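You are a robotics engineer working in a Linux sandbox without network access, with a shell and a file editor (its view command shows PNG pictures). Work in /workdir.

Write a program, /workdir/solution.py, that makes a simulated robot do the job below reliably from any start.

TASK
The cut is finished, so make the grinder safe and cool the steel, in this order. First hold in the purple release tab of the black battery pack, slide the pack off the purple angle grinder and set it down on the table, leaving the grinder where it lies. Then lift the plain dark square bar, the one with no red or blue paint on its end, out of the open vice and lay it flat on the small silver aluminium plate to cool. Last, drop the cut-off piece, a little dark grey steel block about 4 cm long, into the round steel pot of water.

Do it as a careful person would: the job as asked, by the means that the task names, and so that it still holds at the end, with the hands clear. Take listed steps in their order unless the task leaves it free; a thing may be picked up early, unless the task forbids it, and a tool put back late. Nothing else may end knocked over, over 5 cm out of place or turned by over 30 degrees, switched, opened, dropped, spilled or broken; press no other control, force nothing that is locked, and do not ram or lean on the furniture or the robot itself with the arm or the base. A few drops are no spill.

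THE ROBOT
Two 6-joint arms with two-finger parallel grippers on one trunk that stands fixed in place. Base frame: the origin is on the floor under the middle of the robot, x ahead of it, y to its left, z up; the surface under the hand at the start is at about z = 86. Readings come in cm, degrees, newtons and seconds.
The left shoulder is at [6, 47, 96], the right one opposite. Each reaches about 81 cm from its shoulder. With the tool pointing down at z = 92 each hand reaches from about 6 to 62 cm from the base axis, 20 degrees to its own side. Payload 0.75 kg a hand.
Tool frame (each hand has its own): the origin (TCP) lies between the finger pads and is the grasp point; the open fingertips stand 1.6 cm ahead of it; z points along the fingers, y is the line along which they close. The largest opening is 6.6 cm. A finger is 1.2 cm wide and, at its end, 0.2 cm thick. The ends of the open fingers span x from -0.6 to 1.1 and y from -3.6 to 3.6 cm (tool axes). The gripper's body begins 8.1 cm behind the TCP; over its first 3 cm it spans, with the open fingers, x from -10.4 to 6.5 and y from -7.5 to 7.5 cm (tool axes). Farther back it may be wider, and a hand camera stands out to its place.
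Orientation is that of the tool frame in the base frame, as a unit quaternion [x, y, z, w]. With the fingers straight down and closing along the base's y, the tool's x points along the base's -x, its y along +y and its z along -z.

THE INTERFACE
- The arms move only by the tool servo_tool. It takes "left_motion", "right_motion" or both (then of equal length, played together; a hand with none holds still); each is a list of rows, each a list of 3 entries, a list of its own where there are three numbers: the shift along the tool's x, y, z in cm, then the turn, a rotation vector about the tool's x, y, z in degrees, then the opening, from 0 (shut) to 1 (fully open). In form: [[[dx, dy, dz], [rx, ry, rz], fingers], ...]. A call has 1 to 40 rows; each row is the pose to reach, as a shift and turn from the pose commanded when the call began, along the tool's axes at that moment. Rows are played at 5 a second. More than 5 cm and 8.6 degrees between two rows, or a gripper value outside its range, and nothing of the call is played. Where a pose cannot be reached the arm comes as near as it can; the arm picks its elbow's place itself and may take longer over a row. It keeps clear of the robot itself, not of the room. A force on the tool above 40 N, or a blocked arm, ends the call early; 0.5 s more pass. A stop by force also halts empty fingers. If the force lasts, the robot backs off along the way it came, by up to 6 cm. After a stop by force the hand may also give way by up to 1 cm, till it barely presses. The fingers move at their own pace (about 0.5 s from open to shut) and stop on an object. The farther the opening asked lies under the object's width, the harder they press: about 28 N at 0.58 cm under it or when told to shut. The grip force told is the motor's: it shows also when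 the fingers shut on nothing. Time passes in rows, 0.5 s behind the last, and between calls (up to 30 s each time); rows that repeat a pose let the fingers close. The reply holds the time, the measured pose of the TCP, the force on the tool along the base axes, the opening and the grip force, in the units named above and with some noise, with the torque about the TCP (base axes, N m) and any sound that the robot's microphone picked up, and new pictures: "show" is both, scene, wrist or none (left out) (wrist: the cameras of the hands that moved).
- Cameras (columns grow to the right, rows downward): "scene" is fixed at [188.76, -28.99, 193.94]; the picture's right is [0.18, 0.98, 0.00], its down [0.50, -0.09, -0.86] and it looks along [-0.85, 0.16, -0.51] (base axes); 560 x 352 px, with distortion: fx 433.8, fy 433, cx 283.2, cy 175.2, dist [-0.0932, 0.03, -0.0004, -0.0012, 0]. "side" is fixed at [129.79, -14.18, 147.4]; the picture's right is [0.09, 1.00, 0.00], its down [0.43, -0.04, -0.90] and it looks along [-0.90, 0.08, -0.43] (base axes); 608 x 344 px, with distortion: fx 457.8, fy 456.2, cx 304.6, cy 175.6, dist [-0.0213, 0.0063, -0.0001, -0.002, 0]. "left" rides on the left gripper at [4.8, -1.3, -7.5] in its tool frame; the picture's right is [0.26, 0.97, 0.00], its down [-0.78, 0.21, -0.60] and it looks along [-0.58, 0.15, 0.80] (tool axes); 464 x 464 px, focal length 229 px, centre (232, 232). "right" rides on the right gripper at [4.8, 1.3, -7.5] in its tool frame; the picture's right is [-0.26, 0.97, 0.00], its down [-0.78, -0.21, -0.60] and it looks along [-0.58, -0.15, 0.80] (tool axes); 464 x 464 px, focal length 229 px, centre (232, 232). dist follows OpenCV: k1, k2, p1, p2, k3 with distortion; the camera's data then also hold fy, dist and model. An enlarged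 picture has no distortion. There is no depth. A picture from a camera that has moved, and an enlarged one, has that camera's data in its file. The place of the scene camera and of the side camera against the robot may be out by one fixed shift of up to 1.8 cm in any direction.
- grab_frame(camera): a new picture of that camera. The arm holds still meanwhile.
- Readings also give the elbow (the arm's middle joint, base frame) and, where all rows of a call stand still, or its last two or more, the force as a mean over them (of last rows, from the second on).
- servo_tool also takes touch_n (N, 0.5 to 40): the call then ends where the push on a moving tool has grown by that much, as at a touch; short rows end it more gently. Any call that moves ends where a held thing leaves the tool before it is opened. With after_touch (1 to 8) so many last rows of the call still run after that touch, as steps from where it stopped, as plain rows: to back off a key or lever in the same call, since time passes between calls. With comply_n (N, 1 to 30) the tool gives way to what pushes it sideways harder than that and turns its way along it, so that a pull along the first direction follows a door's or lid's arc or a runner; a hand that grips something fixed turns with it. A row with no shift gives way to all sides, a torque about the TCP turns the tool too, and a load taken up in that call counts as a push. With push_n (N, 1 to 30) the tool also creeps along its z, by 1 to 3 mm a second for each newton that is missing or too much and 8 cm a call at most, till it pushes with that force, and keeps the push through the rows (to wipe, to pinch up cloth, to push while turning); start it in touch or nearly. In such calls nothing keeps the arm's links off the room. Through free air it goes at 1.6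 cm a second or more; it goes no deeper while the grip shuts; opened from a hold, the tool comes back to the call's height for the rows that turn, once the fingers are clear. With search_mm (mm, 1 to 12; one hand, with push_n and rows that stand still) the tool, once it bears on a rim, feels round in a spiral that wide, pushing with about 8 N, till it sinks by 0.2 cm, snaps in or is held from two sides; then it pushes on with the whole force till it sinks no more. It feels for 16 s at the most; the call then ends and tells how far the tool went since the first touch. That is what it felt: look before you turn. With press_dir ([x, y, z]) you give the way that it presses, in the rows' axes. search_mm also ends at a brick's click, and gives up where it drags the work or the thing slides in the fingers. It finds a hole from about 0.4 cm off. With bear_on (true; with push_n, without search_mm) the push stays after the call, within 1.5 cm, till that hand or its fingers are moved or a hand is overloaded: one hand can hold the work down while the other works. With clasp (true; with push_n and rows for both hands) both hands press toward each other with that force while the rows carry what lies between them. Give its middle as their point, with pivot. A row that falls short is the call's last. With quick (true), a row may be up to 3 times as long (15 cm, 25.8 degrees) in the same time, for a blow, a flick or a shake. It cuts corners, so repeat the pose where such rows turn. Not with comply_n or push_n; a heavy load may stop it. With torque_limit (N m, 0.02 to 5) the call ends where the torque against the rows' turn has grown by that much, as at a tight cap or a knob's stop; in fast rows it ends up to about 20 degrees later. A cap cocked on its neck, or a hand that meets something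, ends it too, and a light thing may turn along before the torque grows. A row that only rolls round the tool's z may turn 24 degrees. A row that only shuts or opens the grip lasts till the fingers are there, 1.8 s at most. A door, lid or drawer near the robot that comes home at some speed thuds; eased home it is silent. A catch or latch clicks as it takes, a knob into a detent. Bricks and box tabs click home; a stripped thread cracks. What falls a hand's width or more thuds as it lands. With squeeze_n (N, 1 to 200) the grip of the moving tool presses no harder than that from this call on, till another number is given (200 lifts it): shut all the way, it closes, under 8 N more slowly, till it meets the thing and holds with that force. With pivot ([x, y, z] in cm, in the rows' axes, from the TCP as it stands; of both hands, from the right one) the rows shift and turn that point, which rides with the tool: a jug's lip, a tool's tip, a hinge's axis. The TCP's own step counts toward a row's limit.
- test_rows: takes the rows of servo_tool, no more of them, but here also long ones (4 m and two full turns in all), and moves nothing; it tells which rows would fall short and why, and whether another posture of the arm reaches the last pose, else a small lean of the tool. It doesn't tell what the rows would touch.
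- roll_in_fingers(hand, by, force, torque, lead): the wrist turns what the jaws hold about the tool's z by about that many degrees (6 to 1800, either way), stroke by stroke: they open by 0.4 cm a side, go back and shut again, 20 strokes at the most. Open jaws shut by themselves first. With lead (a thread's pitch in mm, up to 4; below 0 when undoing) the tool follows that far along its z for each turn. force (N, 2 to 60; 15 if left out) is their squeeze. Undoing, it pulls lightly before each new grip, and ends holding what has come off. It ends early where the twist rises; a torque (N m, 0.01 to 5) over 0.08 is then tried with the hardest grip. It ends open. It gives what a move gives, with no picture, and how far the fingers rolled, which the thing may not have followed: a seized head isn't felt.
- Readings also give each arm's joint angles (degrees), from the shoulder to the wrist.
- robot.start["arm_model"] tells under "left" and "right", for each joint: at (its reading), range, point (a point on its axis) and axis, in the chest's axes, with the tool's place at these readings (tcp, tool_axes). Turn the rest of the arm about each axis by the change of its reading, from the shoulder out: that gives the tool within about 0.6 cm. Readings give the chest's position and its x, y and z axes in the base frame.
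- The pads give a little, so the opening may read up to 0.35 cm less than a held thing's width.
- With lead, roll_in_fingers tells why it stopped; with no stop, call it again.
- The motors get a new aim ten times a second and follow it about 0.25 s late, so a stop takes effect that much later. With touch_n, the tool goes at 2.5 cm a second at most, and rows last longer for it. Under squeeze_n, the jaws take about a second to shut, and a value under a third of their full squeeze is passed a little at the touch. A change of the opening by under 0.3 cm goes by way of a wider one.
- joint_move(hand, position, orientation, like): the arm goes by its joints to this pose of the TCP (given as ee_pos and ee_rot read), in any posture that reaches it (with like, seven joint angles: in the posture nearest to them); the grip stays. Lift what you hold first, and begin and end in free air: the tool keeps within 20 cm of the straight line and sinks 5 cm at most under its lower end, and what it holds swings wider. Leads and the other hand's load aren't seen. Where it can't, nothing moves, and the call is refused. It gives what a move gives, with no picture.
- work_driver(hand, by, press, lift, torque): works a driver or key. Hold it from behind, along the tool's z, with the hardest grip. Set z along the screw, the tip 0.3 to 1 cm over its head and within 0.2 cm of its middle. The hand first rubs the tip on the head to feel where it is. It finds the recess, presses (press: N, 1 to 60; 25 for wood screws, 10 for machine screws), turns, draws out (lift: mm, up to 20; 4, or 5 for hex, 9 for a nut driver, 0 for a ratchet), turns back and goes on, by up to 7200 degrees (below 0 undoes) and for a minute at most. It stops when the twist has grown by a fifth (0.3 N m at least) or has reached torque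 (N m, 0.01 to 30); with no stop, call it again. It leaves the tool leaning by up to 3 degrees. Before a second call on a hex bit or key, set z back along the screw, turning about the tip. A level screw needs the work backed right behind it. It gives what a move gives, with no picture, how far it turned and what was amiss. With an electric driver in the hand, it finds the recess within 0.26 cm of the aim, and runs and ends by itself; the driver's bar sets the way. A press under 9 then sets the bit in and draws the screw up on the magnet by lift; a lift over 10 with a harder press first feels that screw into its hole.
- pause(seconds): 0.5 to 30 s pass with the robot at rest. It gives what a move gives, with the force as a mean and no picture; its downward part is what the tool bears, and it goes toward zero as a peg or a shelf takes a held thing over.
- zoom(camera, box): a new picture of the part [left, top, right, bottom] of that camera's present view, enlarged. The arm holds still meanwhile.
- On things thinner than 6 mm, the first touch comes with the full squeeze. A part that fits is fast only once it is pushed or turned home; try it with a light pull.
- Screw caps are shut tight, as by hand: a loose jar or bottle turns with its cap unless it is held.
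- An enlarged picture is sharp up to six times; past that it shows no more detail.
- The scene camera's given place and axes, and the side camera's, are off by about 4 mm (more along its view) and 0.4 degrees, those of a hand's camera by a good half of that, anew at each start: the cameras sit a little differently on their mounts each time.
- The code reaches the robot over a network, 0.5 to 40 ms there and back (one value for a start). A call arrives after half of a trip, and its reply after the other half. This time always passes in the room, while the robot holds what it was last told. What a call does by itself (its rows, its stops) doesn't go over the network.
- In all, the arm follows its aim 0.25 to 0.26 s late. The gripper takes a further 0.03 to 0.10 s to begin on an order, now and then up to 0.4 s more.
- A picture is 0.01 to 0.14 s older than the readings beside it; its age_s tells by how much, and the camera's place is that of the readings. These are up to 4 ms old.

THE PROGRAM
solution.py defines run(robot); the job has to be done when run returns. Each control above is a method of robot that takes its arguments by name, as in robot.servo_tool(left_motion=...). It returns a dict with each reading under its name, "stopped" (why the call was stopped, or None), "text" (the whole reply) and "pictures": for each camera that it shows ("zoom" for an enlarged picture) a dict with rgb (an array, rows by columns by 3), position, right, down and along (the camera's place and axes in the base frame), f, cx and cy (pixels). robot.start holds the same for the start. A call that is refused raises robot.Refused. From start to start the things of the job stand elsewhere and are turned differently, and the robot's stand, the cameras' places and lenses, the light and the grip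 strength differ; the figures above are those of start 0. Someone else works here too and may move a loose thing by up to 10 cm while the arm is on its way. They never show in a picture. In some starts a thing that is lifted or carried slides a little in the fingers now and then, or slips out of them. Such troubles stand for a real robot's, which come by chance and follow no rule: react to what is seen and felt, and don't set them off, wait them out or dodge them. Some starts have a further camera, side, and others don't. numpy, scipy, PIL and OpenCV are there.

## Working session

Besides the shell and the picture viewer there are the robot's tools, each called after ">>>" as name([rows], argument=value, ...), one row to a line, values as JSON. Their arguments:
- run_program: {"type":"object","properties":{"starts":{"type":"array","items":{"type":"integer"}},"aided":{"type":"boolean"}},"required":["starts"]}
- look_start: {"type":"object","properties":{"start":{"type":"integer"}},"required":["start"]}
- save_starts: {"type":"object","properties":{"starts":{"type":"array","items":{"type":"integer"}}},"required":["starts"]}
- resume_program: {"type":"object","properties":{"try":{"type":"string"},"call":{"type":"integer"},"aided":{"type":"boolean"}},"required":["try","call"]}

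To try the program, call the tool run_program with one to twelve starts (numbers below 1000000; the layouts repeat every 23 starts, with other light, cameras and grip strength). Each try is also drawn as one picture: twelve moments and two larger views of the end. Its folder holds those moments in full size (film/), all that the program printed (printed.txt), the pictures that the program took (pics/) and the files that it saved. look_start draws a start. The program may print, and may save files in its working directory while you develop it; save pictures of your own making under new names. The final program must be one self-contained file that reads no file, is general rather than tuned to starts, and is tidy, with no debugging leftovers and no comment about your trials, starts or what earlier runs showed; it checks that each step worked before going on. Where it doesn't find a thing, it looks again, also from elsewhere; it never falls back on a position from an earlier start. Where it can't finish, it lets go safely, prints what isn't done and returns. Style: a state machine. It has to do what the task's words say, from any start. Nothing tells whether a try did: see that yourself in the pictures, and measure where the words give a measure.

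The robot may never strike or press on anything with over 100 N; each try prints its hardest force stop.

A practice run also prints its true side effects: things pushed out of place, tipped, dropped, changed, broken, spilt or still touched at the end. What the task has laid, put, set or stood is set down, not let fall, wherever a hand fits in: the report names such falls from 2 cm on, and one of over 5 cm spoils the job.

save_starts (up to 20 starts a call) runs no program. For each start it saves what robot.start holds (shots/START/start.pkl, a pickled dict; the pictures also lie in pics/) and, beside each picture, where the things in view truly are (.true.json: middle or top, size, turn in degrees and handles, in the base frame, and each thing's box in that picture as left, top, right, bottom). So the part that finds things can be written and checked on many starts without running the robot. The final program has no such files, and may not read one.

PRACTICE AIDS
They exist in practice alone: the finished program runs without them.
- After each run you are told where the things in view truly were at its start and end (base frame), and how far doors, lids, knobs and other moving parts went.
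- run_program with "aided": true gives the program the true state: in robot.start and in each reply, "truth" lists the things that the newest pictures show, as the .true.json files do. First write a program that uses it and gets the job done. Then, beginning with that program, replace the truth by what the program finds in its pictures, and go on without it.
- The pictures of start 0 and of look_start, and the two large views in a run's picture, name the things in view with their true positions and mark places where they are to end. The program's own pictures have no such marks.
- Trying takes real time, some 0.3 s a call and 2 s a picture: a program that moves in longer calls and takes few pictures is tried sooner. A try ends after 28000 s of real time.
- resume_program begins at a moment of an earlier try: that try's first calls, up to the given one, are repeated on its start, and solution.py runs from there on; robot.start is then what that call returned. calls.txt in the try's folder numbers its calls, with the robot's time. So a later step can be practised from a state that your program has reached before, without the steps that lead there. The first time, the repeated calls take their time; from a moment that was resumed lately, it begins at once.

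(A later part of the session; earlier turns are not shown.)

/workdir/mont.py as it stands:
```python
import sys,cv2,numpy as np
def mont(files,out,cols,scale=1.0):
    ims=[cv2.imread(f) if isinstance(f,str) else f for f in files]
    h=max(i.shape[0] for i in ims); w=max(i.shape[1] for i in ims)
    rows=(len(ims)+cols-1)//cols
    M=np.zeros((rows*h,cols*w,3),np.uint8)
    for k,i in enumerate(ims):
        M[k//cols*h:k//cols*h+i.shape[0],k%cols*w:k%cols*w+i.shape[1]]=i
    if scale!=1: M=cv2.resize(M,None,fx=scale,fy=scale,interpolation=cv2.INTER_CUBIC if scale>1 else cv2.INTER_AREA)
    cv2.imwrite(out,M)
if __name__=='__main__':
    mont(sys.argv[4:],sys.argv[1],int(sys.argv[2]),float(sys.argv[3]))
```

View /workdir/v/a.png

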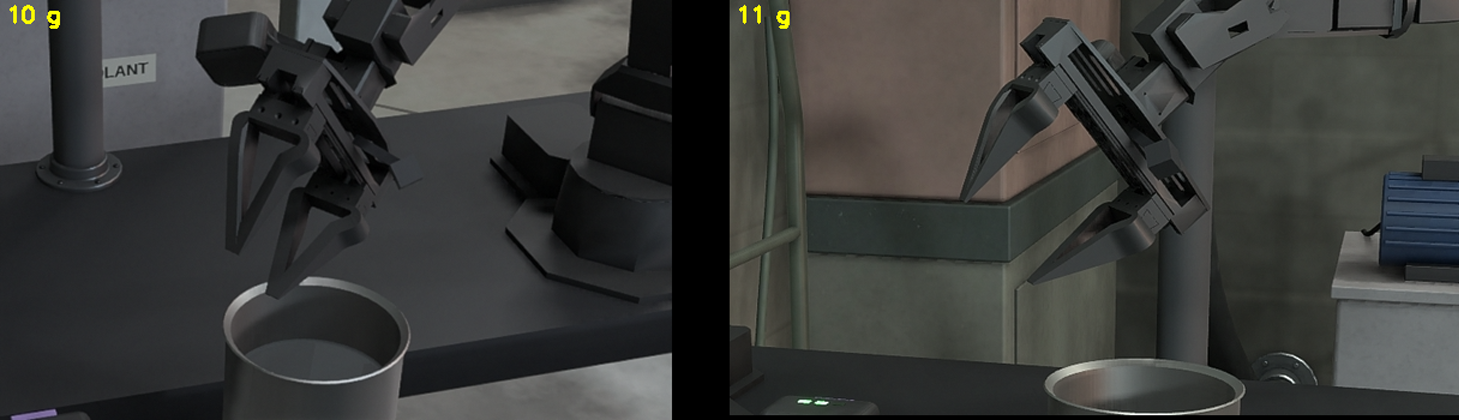

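```bash
cd /workdir && ls && ls runs src && cat src/a_geom.py && cat arm0.py
```

```text
arm0.py
calib.py
dev.py
dumptruth.py
e1.py
e2.py
e3.py
e4.py
e5.py
e6.py
errmodel.py
explib.py
fingers.py
fit0.pkl
fit1.pkl
fitdev.py
fitdims.py
kin.py
model0.py
mont.py
pics
reach.py
rect.py
runs
sfm.py
shots
showlog.py
solution.py
src
start0
v
runs:
003_start11
004_start0
005_start0
006_start2
007_start0
008_start0
009_start0
010_start20

src:
a_geom.py
import time
from collections import namedtuple

import cv2
import numpy as np
from scipy.spatial.transform import Rotation

# ---------------------------------------------------------------- geometry (cm, degrees)

X, Y, Z = np.eye(3)
DOWN = np.diag([-1.0, 1.0, -1.0])


def vec(*a):
    return np.array(a, float)


def unit(v):
    return v / (np.linalg.norm(v, axis=-1, keepdims=True) + 1e-12)


def rot(turn):
    x, y, z = np.radians(turn)
    angle = np.sqrt(x * x + y * y + z * z) + 1e-12
    K = np.array([[0, -z, y], [z, 0, -x], [-y, x, 0]]) / angle
    return np.eye(3) + np.sin(angle) * K + (1 - np.cos(angle)) * K @ K


def rotvec(R):
    return Rotation.from_matrix(R).as_rotvec(degrees=True)


def angle_about(axis, a, b):
    """The turn about `axis` that takes the direction a toward b."""
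    return np.degrees(np.arctan2(np.linalg.det([axis, a, b]), a @ b - (a @ axis) * (b @ axis)))


def wrap(angle, period=360.0):
    return (angle + period / 2) % period - period / 2


class Pose:
    """A rigid frame: `pose(points)` maps into the parent, `a @ b` chains, `~a` inverts."""

    def __init__(self, p=(0, 0, 0), R=None):
        self.p = np.array(p, float)
        self.R = np.eye(3) if R is None else np.array(R, float)

    def __call__(self, points):
        return np.asarray(points, float) @ self.R.T + self.p

    def __matmul__(self, other):
        return Pose(self(other.p), self.R @ other.R)

    def __invert__(self):
        return Pose(-self.R.T @ self.p, self.R.T)

    def moved(self, shift=(0, 0, 0), turn=(0, 0, 0)):
        """Shifted, and turned about its own origin, along the parent's axes."""
        return Pose(self.p + shift, rot(turn) @ self.R)

    @property
    def yaw(self):
        return np.degrees(np.arctan2(self.R[1, 0], self.R[0, 0]))


def placed(x, y, z, yaw):
    return Pose((x, y, z), rot(yaw * Z))


# ---------------------------------------------------------------- shapes

class Box:
    """A box with edges rounded by r. `weight` says how well its edges show (0: it only hides)."""

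    def __init__(self, x, y, z, r=0.0, weight=1.0):
        self.lo, self.hi = np.array([x, y, z], float).T
        self.r, self.weight = r, weight

    def edges(self, eye, spacing):
        lo, hi = self.lo + self.r, self.hi - self.r
        for k in range(3):
            i, j = (k + 1) % 3, (k + 2) % 3
            for si, sj in ((-1, -1), (-1, 1), (1, -1), (1, 1)):
                a, b = si * np.eye(3)[i], sj * np.eye(3)[j]
                middle = np.where(a + b > 0, hi, lo)
                middle[k] = (lo[k] + hi[k]) / 2
                to_eye = eye - middle
                facing = vec(to_eye @ a, to_eye @ b) - self.r
                if facing.max() <= 0:
                    continue
                length = hi[k] - lo[k]
                n = int(np.clip(round(length / (spacing * np.linalg.norm(to_eye))), 1, 40))
                tangent = np.eye(3)[k]
                if facing.min() > 0:
                    out, weight = unit(a + b), self.weight * (0.7 if self.r < 0.1 else 0.3)
                else:
                    out, weight = unit(np.cross(tangent, to_eye)), self.weight
                    out = out * np.sign(out @ (a + b))
                s = ((np.arange(n) + 0.5) / n - 0.5) * length
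                yield middle + self.r * out + s[:, None] * tangent, np.tile(tangent, (n, 1)), length / n, weight

    def hides(self, eye, points):
        margin = 0.3 * self.r + 0.02
        ray = points - eye
        ray = np.where(np.abs(ray) < 1e-9, 1e-9, ray)
        a, b = (self.lo + margin - eye) / ray, (self.hi - margin - eye) / ray
        near, far = np.minimum(a, b).max(1), np.maximum(a, b).min(1)
        return (near < far) & (near < 1) & (far > 0)

    def distance(self, points):
        q = np.maximum(self.lo - points, points - self.hi)
        return np.linalg.norm(np.maximum(q, 0), axis=-1) + np.minimum(q.max(-1), 0)


class Cylinder:
    """A cylinder along one of the frame's axes; `rings` are the ends whose outline shows."""

    def __init__(self, axis, centre, span, radius, weight=1.0, rings=(0, 1), sides=True):
        self.k, self.span, self.radius = axis, span, radius
        self.weight, self.rings, self.sides = weight, rings, sides
        self.axis = np.eye(3)[axis]
        self.centre = np.insert(vec(*centre), axis, 0.0)

    def edges(self, eye, spacing):
        u, v = np.eye(3)[(self.k + 1) % 3], np.eye(3)[(self.k + 2) % 3]
        to_eye = eye - self.centre
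        step = spacing * np.linalg.norm(to_eye - np.mean(self.span) * self.axis)
        n = int(np.clip(2 * np.pi * self.radius / step, 8, 60))
        angle = 2 * np.pi * np.arange(n)[:, None] / n
        radial = np.cos(angle) * u + np.sin(angle) * v
        for end in self.rings:
            points = self.centre + self.span[end] * self.axis + self.radius * radial
            shows = (((eye - points) * radial).sum(1) > 0) | ((eye[self.k] - self.span[end]) * (end - 0.5) > 0)
            yield points[shows], np.cross(self.axis, radial)[shows], min(2 * np.pi / n, 0.3) * self.radius, self.weight
        across = to_eye - (to_eye @ self.axis) * self.axis
        cos = self.radius / np.linalg.norm(across)
        if self.sides and cos < 1:
            length = self.span[1] - self.span[0]
            n = int(np.clip(round(length / step), 1, 40))
            s = self.span[0] + (np.arange(n)[:, None] + 0.5) / n * length
            for side in (-1, 1):
                out = cos * unit(across) + side * np.sqrt(1 - cos ** 2) * np.cross(self.axis, unit(across))
                yield self.centre + self.radius * out + s * self.axis, np.tile(self.axis, (n, 1)), length / n, self.weight

    def hides(self, eye, points):
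        ray, start = points - eye, eye - self.centre
        along = np.where(np.abs(ray[:, self.k]) < 1e-9, 1e-9, ray[:, self.k])
        a, b = (self.span[0] + 0.02 - eye[self.k]) / along, (self.span[1] - 0.02 - eye[self.k]) / along
        ray, start = ray * (1 - self.axis), start * (1 - self.axis)
        qa, qb = (ray ** 2).sum(1) + 1e-12, ray @ start
        root = qb ** 2 - qa * (start @ start - (self.radius - 0.03) ** 2)
        half = np.sqrt(np.maximum(root, 0))
        near = np.maximum(np.minimum(a, b), (-qb - half) / qa)
        far = np.minimum(np.maximum(a, b), (-qb + half) / qa)
        return (root > 0) & (near < far) & (near < 1) & (far > 0)

    def distance(self, points):
        along = points[..., self.k]
        q = np.stack([np.linalg.norm((points - self.centre) * (1 - self.axis), axis=-1) - self.radius,
                      np.maximum(self.span[0] - along, along - self.span[1])], -1)
        return np.linalg.norm(np.maximum(q, 0), axis=-1) + np.minimum(q.max(-1), 0)


class Arm:
    PLAY = vec(0.3, 1.9, 0.75, 0.4, 0.4, 0.3)
    SAG = vec(0.0, 1.1, 0.35, 0.0, 0.0, 0.0)

    def __init__(self, robot, side):
        self.robot, self.side = robot, side
        model = robot.start["arm_model"][side]
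        chest = Pose(robot.start["chest position"], np.array(robot.start["chest axes"]).T)
        self.used = [i for i, (lo, hi) in enumerate(model["range"]) if hi > lo]
        self.home = np.array(model["at"])[self.used]
        self.limits = np.array(model["range"])[self.used]
        self.points = chest(model["point"])[self.used]
        self.axes = unit(np.array(model["axis"])[self.used] @ chest.R.T)
        self.tool = chest @ Pose(model["tcp"], Rotation.from_matrix(np.array(model["tool_axes"]).T).as_matrix())
        self.wrist = (~self.tool)(self.points[4])
        self.offset = np.zeros(6)
        self.play = np.zeros(6)
        self.opening = 1.0
        self.read(robot.start)

    def read(self, reply):
        self.reply=reply
        self.q = np.array(reply[self.side + "_joint angles"])[self.used]
        self.width = reply[self.side + "_gripper_width"]

    def links(self, q):
        frames = [Pose()]
        for axis, point, turn in zip(self.axes, self.points, q - self.home):
            R = rot(axis * turn)
            frames.append(frames[-1] @ Pose(point - R @ point, R))
        return frames

    def fk(self, q):
        return self.links(q)[-1] @ self.tool

    @property
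    def pose(self):
        return self.fk(self.q + self.offset)

    def ik(self, pose):
        """Joint readings that put the tool truly at `pose`, elbow up; None beyond reach."""
        a, (_, shoulder, elbow, _, wrist, _) = self.axes, self.points
        aim = pose(self.wrist) - shoulder
        upper, fore = elbow - shoulder, wrist - elbow
        cos = (aim @ aim - upper @ upper - fore @ fore) / (2 * np.linalg.norm(upper) * np.linalg.norm(fore))
        if abs(cos) > 0.985:
            return None
        d = np.zeros(6)
        d[0] = angle_about(a[0], np.cross(a[1], Z), aim)
        d[2] = np.degrees(np.arccos(cos)) - angle_about(a[2], upper, fore)
        d[1] = angle_about(a[1], upper + rot(a[2] * d[2]) @ fore, rot(-a[0] * d[0]) @ aim)
        rest = (rot(a[0] * d[0]) @ rot(a[1] * d[1]) @ rot(a[2] * d[2])).T @ pose.R @ self.tool.R.T
        roll = rest @ a[5]
        d[3] = angle_about(a[3], a[5], roll)
        d[4] = angle_about(a[4], a[5], rot(-a[3] * d[3]) @ roll)
        d[5] = angle_about(a[5], a[4], (rot(a[3] * d[3]) @ rot(a[4] * d[4])).T @ rest @ a[4])
        q = wrap(self.home + d - self.offset)
        return q if np.all((q > self.limits[:, 0] + 3) & (q < self.limits[:, 1] - 3)) else None

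    def follow(self, path, hold=2, **options):
        before, start = self.q, self.fk(self.q - self.SAG + self.play)
        rows, play = [], self.play
        for previous, q in zip([self.q] + path, path):
            play = np.clip(play + 10 * (q - previous), -self.PLAY / 2, self.PLAY / 2)
            step = ~start @ self.fk(q - self.SAG + play)
            rows.append([step.p.tolist(), rotvec(step.R).tolist(), self.opening])
        reply = self.robot.servo_tool(**{self.side + "_motion": rows + rows[-1:] * hold}, **options)
        self.read(reply)
        self.play = np.clip(play + path[-1] - self.q, -self.PLAY / 2, self.PLAY / 2)
        return reply

    def line(self, goal, step=2.0, **options):
        now = self.pose
        shift, turn = goal.p - now.p, rotvec(goal.R @ now.R.T)
        n = int(max(np.linalg.norm(shift) / step, np.linalg.norm(turn) / 5)) + 1
        path = [self.ik(now.moved(shift * k / n, turn * k / n)) for k in range(1, n + 1)]
        assert all(q is not None for q in path), 'unreachable'
        r=self.follow(path, **options)
        self.tell('line',goal); return r

    def swing(self,goal):
        q=self.ik(goal); assert q is not None
        while True:
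            d=q-self.q; n=int(max(abs(d)/vec(2,2,3,4,4,5)))+1
            self.follow([self.q+d*k/n for k in range(1,min(n,20)+1)])
            if n<=20: break
        self.tell('swing',goal)
    def settle(self,goal,tol=.12,n=3):
        for i in range(n):
            if np.linalg.norm(self.pose.p-goal.p)<tol: break
            self.line(goal)
    def grip(self,o,**kw):
        self.opening=o; self.follow([self.q],hold=4,**kw); self.tell('grip',self.pose)
    def tell(self,tag,goal):
        r=self.reply; s=self.side
        print(tag,s,goal.p,'err',self.pose.p-goal.p,rotvec(self.pose.R@goal.R.T),'F',r[s+'_contact_force'],'w',self.width,r[s+'_grip_force'],r['stopped'],[k+':'+str(v) for k,v in r.items() if not k.startswith(('left','right','chest')) and k not in('stopped','text','clock','pictures','truth')])
import pickle
np.set_printoptions(precision=2,suppress=True,linewidth=200)
LOG=[]
def shot(robot,cam,tag='',box=None):
    o=robot.grab_frame(camera=cam) if box is None else robot.zoom(camera=cam,box=[int(b) for b in box])
    p=list(o['pictures'].values())[0]; LOG.append(dict(tag=tag,pic=p,read=o)); pickle.dump(LOG,open('log.pkl','wb'))
    return o
def zat(robot,cam,P,h,tag=''):
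    p=robot.start['pictures'][cam]; d=np.array(P)-p['position']; z=d@p['along']; c=vec(p['cx'],p['cy'])+p['f']*vec(d@p['right'],d@p['down'])/z; r=h*.5*p['f']/z
    H,W=p['rgb'].shape[:2]; return shot(robot,cam,tag,[max(0,c[0]-r),max(0,c[1]-r*.6),min(W,c[0]+r),min(H,c[1]+r*.6)])
def tr(o,*names):
    for t in o.get('truth',[]):
        if any(n in t['name'] for n in names): print('    ',t['name'],t['centre'],t.get('yaw'),t.get('tilt'),t.get('now'))
```

```bash
cd /workdir && cat model0.py dev.py fitdev.py calib.py; ls -t e*.py | head -3
```

```text
VICE=[Box((-5.1,14.5),(-7.5,7.5),(0,1.3),.4),Box((-4.6,-.6),(-5,5),(1.3,9.35),.4),Box((-1.4,-.6),(-5,5),(8.5,9.5)),Box((-.6,1.8),(-5,5),(1.4,8.5)),
 Box((2.4,5),(-5,5),(8.5,9.5)),Box((5,8.4),(-5,5),(3.1,9.4),.4),Box((1.8,14.4),(-4,4),(1.4,3)),Box((12.4,14.4),(-2.4,2.4),(3,7.4),.4)]+[Cylinder(2,(x,y),(1.3,1.55),1.05,rings=(1,),sides=False) for x in(-2.6,11.4) for y in(-6.2,6.2)]+[Cylinder(0,(0,5.6),(8.4,19.2),.85,.3,()),Cylinder(0,(0,5.6),(19.2,21.6),1.2,.5)]
BAR=[Box((-11,11),(-.6,.6),(-.6,.6))]
PLATE=[Box((-7.5,7.5),(-5,5),(-.2,.2))]
PIECE=[Box((-2,2),(-.6,.6),(-.6,.6))]
POT=[Cylinder(2,(0,0),(0.3,12.7),6.2,.5,(0,)),Cylinder(2,(0,0),(12.7,12.9),6.45,1,(1,),False),Cylinder(2,(0,0),(12.9,12.95),5.9,1,(1,),False)]
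PACK=[Box((-2.5,2),(-3.55,3.55),(-5.3,5.2),.5),Box((2,2.6),(-3,3),(-5,4.5),.2),Box((-3.17,-2.5),(-1.5,1.5),(4.7,4.8))]+[Box((-1,-.48),(y-.4,y+.4),(5.2,5.27)) for y in(-1.2,0,1.2)]
GRINDER=[Box((2.9,5),(-3.65,3.65),(-6.1,2.27),.5),Cylinder(0,(0,-2.6),(5,13),2.7,1,()),Cylinder(0,(0,-2.6),(15,23),3.1,1,()),Cylinder(2,(27.1,0),(2.1,2.3),6.2,1,(1,),False),Cylinder(2,(27.1,0),(2.3,2.35),4.1,1,(1,),False)]
def world(T):
    c=lambda n:np.array(T[n]['centre'])
    g=lambda n:placed(*c(n),T[n]['yaw'])
    b=c('square steel bar'); p=c('quench pot'); bt=c('battery pack')+[0,0,.05]
    return [(VICE,placed(b[0],b[1]-2.5,86,0)),(BAR,g('square steel bar')),(PLATE,g('aluminium coupon')),(PIECE,g('steel sample')),(POT,placed(p[0],p[1],86,0)),(PACK,placed(*bt,0)),(GRINDER,placed(*bt,0))]
def truth(i):
    T={}
    for f in glob.glob(f'/workdir/shots/{i%23}/pics/*.true.json'):
        for t in json.load(open(f))['things']: T[t['name']]=t
    return T
exec(open('/workdir/src/a_geom.py').read())
import pickle,json,glob,sys
from mont import mont
np.set_printoptions(precision=2,suppress=True,linewidth=200)
class DView:
    def __init__(s,pic):
        s.rgb=pic['rgb']; s.f=pic['f']; s.c=vec(pic['cx'],pic['cy'])-.5
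        s.pose=Pose(pic['position'],Rotation.from_matrix(np.array([pic['right'],pic['down'],pic['along']]).T).as_matrix())
        l=np.log(s.rgb.astype('f4')+25); M=np.array([[.3,.5,.2],[1,-1,0],[-.5,-.5,1]],'f4')
        s.feat=cv2.GaussianBlur(l@M.T,(0,0),.7); s.mask=np.ones(s.rgb.shape[:2],bool)
    def proj(s,P,pose):
        q=(P-pose.p)@pose.R; return s.f*q[...,:2]/np.maximum(q[...,2:],1e-3)+s.c
def samples(view,cam,objs,px=8):
    out=[]
    for oi,(parts,pose) in enumerate(objs):
        eye=(~pose)(cam.p)
        for pi,part in enumerate(parts):
            if part.weight<=0: continue
            for P,T,ln,w in part.edges(eye,px/view.f):
                n=len(P); out.append(np.c_[pose(P),T@pose.R.T,np.full(n,ln),np.full(n,w),np.full(n,oi),np.full(n,pi),P])
    S=np.vstack(out); uv=view.proj(S[:,:3],cam); H,W=view.mask.shape
    ok=(uv[:,0]>3)&(uv[:,1]>3)&(uv[:,0]<W-4)&(uv[:,1]<H-4)&((S[:,:3]-cam.p)@cam.R[:,2]>1)
    S=S[ok]; uv=uv[ok]; ok=view.mask[uv[:,1].astype(int),uv[:,0].astype(int)]
    for oi,(parts,pose) in enumerate(objs):
        eye=(~pose)(cam.p); P=(~pose)(S[:,:3])
        for pi,part in enumerate(parts):
            ok&=~(part.hides(eye,P)&~((S[:,8]==oi)&(S[:,9]==pi)))
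    return S[ok]
def match(view,cam,S,sig):
    uv=view.proj(S[:,:3],cam); t=view.proj(S[:,:3]+S[:,3:6]*S[:,6:7]*.5,cam)-uv; n=unit(t)@np.array([[0,1.],[-1,0]])
    R=int(2.5*sig+1); o=np.arange(-R-1,R+1.01,.5)
    pts=(uv[:,None,None]+o[None,:,None,None]*n[:,None,None]+np.linspace(-.8,.8,5)[None,None,:,None]*t[:,None,None]).astype('f4').reshape(len(uv),-1,2)
    val=cv2.remap(view.feat,pts,None,cv2.INTER_LINEAR,borderMode=cv2.BORDER_REPLICATE).reshape(len(uv),len(o),5,3).mean(2)
    g=np.linalg.norm(val[:,2:]-val[:,:-2],axis=-1); o=o[1:-1]
    a,b,c=g[:,:-2],g[:,1:-1],g[:,2:]; pk=(b>=a)&(b>c); oo=o[1:-1]+.5*np.clip(.5*(a-c)/(a-2*b+c-1e-9),-.5,.5)
    w=pk*b**2/(b**2+.025**2)*np.exp(-.5*(oo/sig)**2)*(1+np.minimum(b,.2)*5)
    tot=w.sum(1); return uv,n,(w*oo).sum(1)/(tot+1e-9),tot/(tot+.3)
def draw(view,cam,S,scale=1,col=(0,255,255)):
    im=cv2.resize(np.ascontiguousarray(view.rgb[...,::-1]),None,fx=scale,fy=scale,interpolation=cv2.INTER_CUBIC); im=(255*(im/255.)**.75).astype('u1')
    for u in (view.proj(S[:,:3],cam)+.5)*scale-.5: cv2.circle(im,tuple(np.int32(u*16)),12,col,-1,cv2.LINE_AA,4)
    return im
from dev import *
exec(open('model0.py').read())
FING=[np.array([(0,166),(163,152),(165,184),(42,427),(0,448)],float),np.array([(305,194),(464,275),(464,464),(362,464),(332,432),(292,220)],float)]
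def mkview(pic,hand):
    v=DView(pic)
    if hand:
        m=np.ones(v.mask.shape,'u1')
        for poly in FING:
            p=poly-232
            if hand=='right': p=p*[-1,1]
            cv2.fillPoly(m,[np.int32(p/228.6*v.f+v.c)],0)
        v.mask=m>0
    return v
def field(v,sig):
    gx=cv2.Sobel(v.feat,cv2.CV_32F,1,0)/8; gy=cv2.Sobel(v.feat,cv2.CV_32F,0,1)/8
    a=(gx*gx-gy*gy).sum(2); b=2*(gx*gy).sum(2); m=np.sqrt(np.hypot(a,b)); th=.5*np.arctan2(b,a)
    yy,xx=np.mgrid[:m.shape[0],:m.shape[1]].astype('f4'); c,s=np.cos(th),np.sin(th)
    pk=(m>=cv2.remap(m,xx+c,yy+s,cv2.INTER_LINEAR))&(m>=cv2.remap(m,xx-c,yy-s,cv2.INTER_LINEAR))
    V=np.dstack([a,b])*(pk*v.mask/(m*m+.03**2))[...,None]
    V=cv2.GaussianBlur(V.astype('f4'),(0,0),sig)*sig*2.5
    return V/np.maximum(1,np.linalg.norm(V,axis=2,keepdims=True))
def search(v,cam,objs,sd=(.4,3.),rng=np.random.default_rng(0)):
    S=samples(v,cam,objs,12); H=rng.normal(size=(8000,6))*np.repeat(sd,3)
    uv=v.proj(S[:,:3],cam); t=unit(v.proj(S[:,:3]+S[:,3:6]*.1,cam)-uv); d=np.c_[t[:,1]**2-t[:,0]**2,-2*t[:,0]*t[:,1]]*S[:,7:8]
    for sig,k in((5,.3),(3,.15),(2,.07),(1.3,0)):
        V=field(v,sig); R=Rotation.from_rotvec(H[:,3:],degrees=True).as_matrix()@cam.R
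        q=np.einsum('hnk,hkj->hnj',S[None,:,:3]-cam.p-H[:,None,:3],R); u=(v.f*q[...,:2]/q[...,2:]+v.c).astype('f4')
        sc=(cv2.remap(V,u,None,cv2.INTER_LINEAR)*d).sum(2).sum(1)/S[:,7].sum()
        best=H[np.argsort(-sc)[:60]]
        if k: H=np.vstack([best,np.repeat(best,50,0)+rng.normal(size=(3000,6))*np.repeat(sd,3)*k])
    return cam.moved(best[0,:3],best[0,3:]),sc.max()
def jac(v,cam,P,n):
    u0=v.proj(P,cam); return np.stack([((v.proj(P,cam.moved(e[:3],e[3:]))-u0)*n).sum(1)/1e-3 for e in np.eye(6)*1e-3],1)
def refine(v,cam,objs,sigs=(3,2,1.5,1,1,.8)):
    for sig in sigs:
        S=samples(v,cam,objs); uv,n,o,w=match(v,cam,S,sig); w=w*S[:,7]; J=jac(v,cam,S[:,:3],n)
        d=np.linalg.solve(J.T@(J*w[:,None])+np.eye(6)*3,J.T@(w*o)); cam=cam.moved(d[:3],d[3:])
    return cam,w.sum()/S[:,7].sum()
if __name__=='__main__':
    out=[]
    for run,st in(('005_start0',0),('004_start0',0)):
        L=pickle.load(open(f'runs/{run}/log.pkl','rb')); objs=world(truth(st))
        for i,e in enumerate(L):
            if e['tag'] in('l','r',''):
                h='left' if e['tag']=='l' else 'right'; v=mkview(e['pic'],h)
                cam,sc=search(v,v.pose,objs); cam,q=refine(v,cam,objs)
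                tool=Pose(e['read'][h+'_ee_pos'],Rotation.from_quat(e['read'][h+'_ee_rot']).as_matrix())
                true=cam@(~v.pose)@tool
                print(i,h,'%.2f %.2f'%(sc,q),'dTCP',true.p-tool.p,'rot base',rotvec(true.R@tool.R.T),'rot tool',rotvec(tool.R.T@true.R),e['read'][h+'_joint angles'])
                out.append((run,i,h,v,cam))
            elif e['tag'] in('lz','rz'):
                h='left' if e['tag']=='lz' else 'right'; v=mkview(e['pic'],h); c=out[-1][4]@(~out[-1][3].pose)@v.pose
                out.append((run,i,h+'z',v,c))
    pickle.dump(out,open('fit0.pkl','wb'))
from fitdev import *
from scipy.optimize import least_squares
exec(open('arm0.py').read().split('import pickle')[0])
class Fake: pass
def calib(run,st):
    L=pickle.load(open(run+'/log.pkl','rb')); objs=world(truth(st)); rb=Fake(); rb.start=pickle.load(open(f'shots/{st%23}/start.pkl','rb'))
    for h in('left','right'):
        A=Arm(rb,h); D=[]
        for e in L:
            if e['tag']==h[0]:
                v=mkview(e['pic'],h); cam,sc=search(v,v.pose,objs); cam,q=refine(v,cam,objs); A.read(e['read']); D.append((A.q,v.pose,cam)); print(h,sc,q)
        def res(x):
            out=[]
            for q,c0,cam in D:
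                t=A.fk(q); c=A.fk(q+x[:6])@Pose(x[6:9],rot(x[9:12]))@~t@c0; out+=[(c.p-cam.p)/.1,rotvec(c.R@cam.R.T)/.25]
            return np.r_[np.ravel(out),x[:6]/3,x[6:9]/.2,x[9:]/.25]
        s=least_squares(res,np.zeros(12),loss='soft_l1'); print(h,list(map(float,s.x.round(2))),s.cost)
if __name__=='__main__': calib(sys.argv[1],int(sys.argv[2]))
e6.py
e5.py
e4.py
```

```bash
cd /workdir && cat e6.py; echo ------; cat e5.py; echo -----; cat e4.py; cat runs/009_start0/printed.txt | cut -c1-260 | tail -70
```

```text
def run(robot):
    R=Arm(robot,'right'); L=Arm(robot,'left')
    for P,Rm in [([30,-20,112],DOWN),([35,-12,110],rot(45*Z)@DOWN),([38,-15,106],rot(90*Z)@DOWN),([38,-15,106],rot(-70*Z)@DOWN),([30,-47,115],DOWN)]:
        R.swing(Pose(P,Rm)); shot(robot,'right','r')
    for P,Rm in [([30,14,112],DOWN),([36,20,108],rot(-45*Z)@DOWN),([47.6,12,106],rot(-40*X)@rot(-90*Z)@DOWN),([40,-2,110],rot(-55*Z)@rot(-50*Y)@DOWN),([40,-2,110],rot(-55*Z)@rot(-50*Y)@DOWN@rot(90*Z))]:
        L.swing(Pose(P,Rm)); shot(robot,'left','l')
    zat(robot,'scene',[40,3,112],40,'g');zat(robot,'side',[40,3,112],40,'g')
------
def state(robot,R,tag):
    o=robot.grab_frame(camera='right'); T={t['name']:t for t in o['truth']}
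    b=T['battery pack']; g=T['angle grinder']; p=R.pose
    print('  ##',tag,'tcp',p.p,rotvec(p.R@(rot(90*Z)@DOWN).T),'F',R.reply['right_contact_force'],R.reply['right_wrist_torque'],'pack',b['centre'],b['yaw'],b['tilt'],'gr',g['centre'],g['foot_top_z'],'tab',T.get('battery release tab',{}).get('now'))
    return b
def run(robot):
    R=Arm(robot,'right'); R.offset=vec(1.22,-.24,.42,-1.96,-.9,-1.87)
    bat=vec(38.3,-30.5,92.15); yaw=0
    R.swing(Pose(bat+[0,0,12],rot(90*Z)@DOWN))
    G=placed(*bat,yaw)@Pose([-.28,0,5.0],rot(90*Z)@DOWN)
    U=G@Pose((0,0,-3))
    R.line(U); R.settle(U); R.line(G,step=.7); R.settle(G,.15,2)
    R.grip(0); state(robot,R,'shut')
    for dz in(.3,.6,.9,1.2):
        R.line(G.moved((0,0,dz)),step=.3); R.line(G.moved((0,0,dz)),step=.3); state(robot,R,dz)
    C=Pose(bat+[2.6,0,-1]); 
    for t in [(0,1,0),(0,2,0),(0,3,0),(0,4,0),(0,2,0),(0,0,0),(0,-1,0),(0,-2,0),(0,-3,0),(0,0,0),(2,1,0),(-2,1,0),(0,1,2),(0,1,-2),(0,0,0)]:
        g=(C.moved((0,0,1.2),t))@~C@G
        R.line(g); state(robot,R,t)
    R.line(G.moved((0,0,.2)),step=.3); R.grip(1); R.line(U)
-----
def run(robot):
    R=Arm(robot,'right'); R.offset=vec(1.22,-.24,.42,-1.96,-.9,-1.87)
    bat=vec(38.3,-30.5,92.15); G=Pose(bat+[-.28,0,4.35],rot(90*Z)@DOWN)
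    R.swing(G.moved((0,0,10))); R.line(G.moved((0,0,3))); R.settle(G.moved((0,0,3))); shot(robot,'right','pre')
    R.line(G,step=.7); R.settle(G); shot(robot,'right','at')
    R.grip(0); tr(shot(robot,'right','shut'),'battery','grinder')
    for dz in(1,2,4,6,7,8,9):
        R.line(G.moved((0,0,dz)),step=.5); tr(zat(robot,'side',bat+[5,0,4],30,'up%d'%dz),'battery','grinder')
    shot(robot,'right','held')
    R.line(G.moved((-3,0,9)),step=.7); tr(zat(robot,'side',bat+[5,0,4],30,'back'),'battery','grinder')
    R.line(G.moved((-3,-12,9)),step=1)
    R.line(G.moved((-3,-12,1)),step=1)
    for dz in(0,-.5,-1,-1.5): R.line(G.moved((-3,-12,dz)),step=.3); tr(shot(robot,'scene'),'battery pack')
    R.grip(1); R.line(G.moved((-3,-12,8)),step=1); tr(shot(robot,'right','end'),'battery','grinder')
swing right [ 38.3  -30.5  104.15] err [ 0.17 -0.02  0.14] [ 0.05 -0.13 -0.06] F [14.9, 8.6, 7.2] w 6.61 0.0 None []
line right [ 38.02 -30.5  100.15] err [-0.04  0.01 -0.11] [-0.08  0.13  0.25] F [2.4, 0.3, 7.4] w 6.61 0.1 None []
line right [ 38.02 -30.5  100.15] err [ 0.03 -0.13 -0.11] [ 0.    0.18 -0.27] F [-0.7, 0.3, 0.2] w 6.61 0.1 None []
line right [ 38.02 -30.5  100.15] err [ 0.07 -0.11 -0.06] [ 0.05  0.09 -0.27] F [-6.2, -3.5, -7.6] w 6.61 0.1 None []
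line right [ 38.02 -30.5  100.15] err [ 0.01  0.03 -0.01] [-0.21 -0.05  0.19] F [0.5, 1.0, -8.5] w 6.61 0.1 None []
line right [ 38.02 -30.5   97.15] err [-0.01  0.02 -0.11] [ 0.01 -0.04  0.05] F [2.4, 2.2, 6.9] w 6.61 0.0 None []
grip right [ 38.11 -30.53  96.98] err [0. 0. 0.] [0. 0. 0.] F [2.1, 0.8, 6.2] w 5.3 28.1 None ['heard:click']
  ## shut tcp [ 38.11 -30.53  96.98] [-0.03 -0.18  0.08] F [2.1, 0.8, 6.2] [-0.19, 0.87, 0.07] pack [38.2, -30.5, 92.1] 0.0 0 gr [52.3, -34.7, 90.8] [86.0, 95.6] tab 13.7
line right [ 38.02 -30.5   97.45] err [-0.06 -0.07 -0.42] [-0.17  0.31  0.15] F [-2.2, -2.4, -19.7] w 5.3 28.0 None []
line right [ 38.02 -30.5   97.45] err [-0.1  -0.09 -0.32] [-0.27  0.49  0.15] F [-3.3, -3.7, -22.2] w 5.3 27.8 None []
  ## 0.3 tcp [ 37.92 -30.59  97.13] [-0.27  0.49  0.15] F [-3.3, -3.7, -22.2] [0.35, -0.09, 0.17] pack [38.0, -30.6, 92.3] 0.0 0 gr [52.1, -34.8, 90.9] [86.0, 95.8] tab 14.0
line right [ 38.02 -30.5   97.75] err [-0.17 -0.09 -0.31] [-0.32  0.8  -0.07] F [-3.3, -4.0, -24.3] w 5.3 28.0 None []
line right [ 38.02 -30.5   97.75] err [-0.14  0.07 -0.21] [-0.23  0.62 -0.27] F [6.1, 1.9, -16.4] w 5.3 27.8 None []
  ## 0.6 tcp [ 37.88 -30.43  97.54] [-0.23  0.62 -0.27] F [6.1, 1.9, -16.4] [-0.2, 1.24, -0.03] pack [37.9, -30.4, 92.7] 0.0 1 gr [52.0, -34.7, 91.1] [86.0, 96.2] tab 14.0
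line right [ 38.02 -30.5   98.05] err [-0.08  0.03 -0.36] [-0.23  0.62 -0.17] F [-0.9, 1.1, -25.7] w 5.3 27.7 None []
line right [ 38.02 -30.5   98.05] err [ 0.03  0.09 -0.09] [-0.09  0.36 -0.17] F [-2.0, 0.7, -25.5] w 5.31 28.0 None []
  ## 0.9 tcp [ 38.05 -30.41  97.96] [-0.09  0.36 -0.17] F [-2.0, 0.7, -25.5] [0.31, 0.58, -0.03] pack [38.0, -30.5, 93.0] 0.0 2 gr [52.1, -34.7, 91.2] [85.9, 96.5] tab 13.3
line right [ 38.02 -30.5   98.35] err [ 0.09 -0.1  -0.09] [-0.12  0.    0.18] F [9.5, 5.3, -19.7] w 5.31 27.9 None []
line right [ 38.02 -30.5   98.35] err [ 0.11 -0.05  0.02] [ 0.05 -0.13  0.05] F [5.8, 0.2, -26.1] w 5.36 28.0 None []
  ## 1.2 tcp [ 38.13 -30.55  98.37] [ 0.05 -0.13  0.05] F [5.8, 0.2, -26.1] [0.09, 0.6, 0.07] pack [38.1, -30.5, 93.4] 0.0 3 gr [52.2, -34.7, 91.4] [85.9, 97.0] tab 11.8
line right [ 38.13 -30.5   98.4 ] err [ 0.   -0.08  0.33] [ 0.18 -0.73  0.18] F [-13.1, -6.4, -23.5] w 5.36 27.9 None []
  ## (0, 1, 0) tcp [ 38.13 -30.58  98.73] [0.18 0.27 0.18] F [-13.1, -6.4, -23.5] [0.08, 0.53, 0.08] pack [38.0, -30.6, 93.7] 0.0 3 gr [52.1, -34.8, 91.6] [85.9, 97.3] tab 11.5
line right [ 38.23 -30.5   98.45] err [0.07 0.02 0.55] [ 0.21 -0.93 -0.11] F [-18.3, -9.2, -17.7] w 5.36 27.8 None []
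  ## (0, 2, 0) tcp [ 38.31 -30.48  99.  ] [ 0.21  1.07 -0.1 ] F [-18.3, -9.2, -17.7] [0.0, -0.38, -0.08] pack [38.1, -30.4, 94.1] 0.0 4 gr [52.1, -34.7, 91.8] [85.9, 97.7] tab 11.8
line right [ 38.34 -30.5   98.49] err [-0.07  0.25  0.37] [ 0.56  0.02 -0.25] F [-22.0, -9.0, -14.1] w 5.28 27.9 None []
  ## (0, 3, 0) tcp [ 38.27 -30.25  98.87] [ 0.56  3.02 -0.24] F [-22.0, -9.0, -14.1] [0.38, -0.66, -0.26] pack [38.1, -30.2, 93.8] -1.0 3 gr [52.1, -34.6, 91.6] [85.9, 97.4] tab 14.0
line right [ 38.45 -30.5   98.54] err [-0.01  0.23  0.34] [ 0.17 -0.39 -0.11] F [-23.2, -7.8, -12.5] w 5.28 27.5 None []
  ## (0, 4, 0) tcp [ 38.43 -30.27  98.88] [ 0.18  3.61 -0.1 ] F [-23.2, -7.8, -12.5] [0.34, -0.93, -0.27] pack [38.3, -30.3, 93.8] -1.0 3 gr [52.2, -34.6, 91.6] [85.9, 97.4] tab 14.0
line right [ 38.23 -30.5   98.45] err [ 0.32  0.01 -0.31] [0.01 0.4  0.3 ] F [16.9, 9.2, -5.9] w 5.28 27.5 None []
  ## (0, 2, 0) tcp [ 38.55 -30.49  98.14] [0.  2.4 0.3] F [16.9, 9.2, -5.9] [-0.11, 0.23, -0.08] pack [38.5, -30.5, 93.1] 0.0 2 gr [52.6, -34.7, 91.3] [85.9, 96.6] tab 14.0
line right [ 38.02 -30.5   98.35] err [ 0.19 -0.19 -0.71] [-0.31  0.81  0.53] F [25.2, 9.3, -11.8] w 5.28 27.8 None []
  ## (0, 0, 0) tcp [ 38.21 -30.69  97.64] [-0.31  0.81  0.53] F [25.2, 9.3, -11.8] [0.08, 1.15, 0.08] pack [38.3, -30.7, 92.5] 0.0 1 gr [52.4, -34.8, 91.0] [86.0, 96.0] tab 14.0
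line right [ 37.92 -30.5   98.3 ] err [-0.09  0.02 -0.1 ] [-0.35  0.2  -0.07] F [25.3, 10.7, -12.7] w 5.32 27.9 None []
  ## (0, -1, 0) tcp [ 37.83 -30.48  98.19] [-0.35 -0.8  -0.06] F [25.3, 10.7, -12.7] [-0.07, 1.3, 0.11] pack [37.9, -30.5, 93.0] 0.0 2 gr [51.9, -34.7, 91.2] [85.9, 96.5] tab 14.0
line right [ 37.81 -30.5   98.25] err [-0.02  0.09  0.11] [-0.31 -0.27 -0.27] F [22.1, 10.4, -12.4] w 5.34 28.0 None []
  ## (0, -2, 0) tcp [ 37.79 -30.41  98.36] [-0.31 -2.27 -0.27] F [22.1, 10.4, -12.4] [-0.23, 1.1, 0.05] pack [37.9, -30.4, 93.0] 0.0 2 gr [51.9, -34.7, 91.3] [85.9, 96.6] tab 14.0
line right [ 37.71 -30.5   98.19] err [ 0.04 -0.04  0.11] [-0.13 -0.2  -0.07] F [21.6, 9.8, -10.4] w 5.34 28.3 None []
  ## (0, -3, 0) tcp [ 37.75 -30.54  98.3 ] [-0.13 -3.2  -0.06] F [21.6, 9.8, -10.4] [-0.04, 1.17, -0.02] pack [37.8, -30.5, 92.9] 0.0 2 gr [51.9, -34.7, 91.2] [85.9, 96.5] tab 14.0
line right [ 38.02 -30.5   98.35] err [-0.13 -0.08  0.79] [ 0.49 -1.6   0.13] F [-16.1, -8.4, -17.7] w 5.34 28.1 None []
  ## (0, 0, 0) tcp [ 37.89 -30.58  99.14] [ 0.49 -1.6   0.13] F [-16.1, -8.4, -17.7] [0.07, -0.37, -0.07] pack [37.8, -30.5, 93.8] 0.0 3 gr [51.8, -34.7, 91.6] [85.9, 97.4] tab 14.0
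line right [ 38.13 -30.71  98.4 ] err [-0.11  0.27  0.17] [ 0.23 -0.08 -0.06] F [-19.8, -6.4, -15.1] w 5.27 27.4 None []
  ## (2, 1, 0) tcp [ 38.01 -30.44  98.57] [ 2.23  0.92 -0.06] F [-19.8, -6.4, -15.1] [0.08, -0.66, -0.13] pack [38.0, -30.4, 93.0] 0.0 2 gr [52.0, -34.6, 91.2] [85.9, 96.5] tab 14.0
line right [ 38.13 -30.29  98.4 ] err [-0.    0.03  0.04] [ 0.24  0.38 -0.36] F [-18.8, -9.6, -14.9] w 5.27 27.9 None []
  ## (-2, 1, 0) tcp [ 38.12 -30.26  98.44] [-1.76  1.39 -0.35] F [-18.8, -9.6, -14.9] [0.54, -0.52, -0.2] pack [38.1, -30.3, 92.9] 0.0 1 gr [52.1, -34.6, 91.2] [85.9, 96.4] tab 14.0
line right [ 38.13 -30.6   98.4 ] err [ 0.28 -0.06 -0.2 ] [-0.54  0.25 -1.07] F [17.1, 7.8, -6.9] w 5.27 27.9 None []
  ## (0, 1, 2) tcp [ 38.41 -30.66  98.2 ] [-0.53  1.26  0.93] F [17.1, 7.8, -6.9] [-0.4, 0.15, -0.38] pack [38.4, -30.7, 92.7] 1.0 1 gr [52.5, -34.7, 91.1] [86.0, 96.1] tab 14.0
line right [ 38.13 -30.4   98.4 ] err [ 0.21 -0.   -0.28] [-0.12 -0.11  2.38] F [23.4, 8.4, -10.1] w 5.27 27.8 None []
  ## (0, 1, -2) tcp [ 38.33 -30.41  98.12] [-0.14  0.89  0.38] F [23.4, 8.4, -10.1] [-0.29, 0.34, 0.31] pack [38.4, -30.4, 92.5] 0.0 1 gr [52.5, -34.6, 91.0] [85.9, 96.0] tab 14.0
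line right [ 38.02 -30.5   98.35] err [-0.    0.06 -0.27] [-0.22  0.18  0.08] F [23.7, 9.8, -10.8] w 5.27 27.6 None []
  ## (0, 0, 0) tcp [ 38.02 -30.44  98.08] [-0.22  0.18  0.08] F [23.7, 9.8, -10.8] [-0.09, 0.86, 0.28] pack [38.1, -30.4, 92.5] 0.0 1 gr [52.2, -34.6, 91.0] [86.0, 96.0] tab 14.0
line right [ 38.02 -30.5   97.35] err [-0.09  0.25  0.43] [ 0.88 -0.27 -0.34] F [11.7, 7.3, 8.4] w 5.27 28.0 None []
grip right [ 38.05 -30.33  97.78] err [0. 0. 0.] [0. 0. 0.] F [3.8, 2.6, 1.0] w 6.6 0.0 None []
line right [ 38.02 -30.5  100.15] err [ 0.03 -0.06  0.88] [ 0.7  -1.6  -0.43] F [-0.9, -0.2, -9.7] w 6.6 0.0 None []
```

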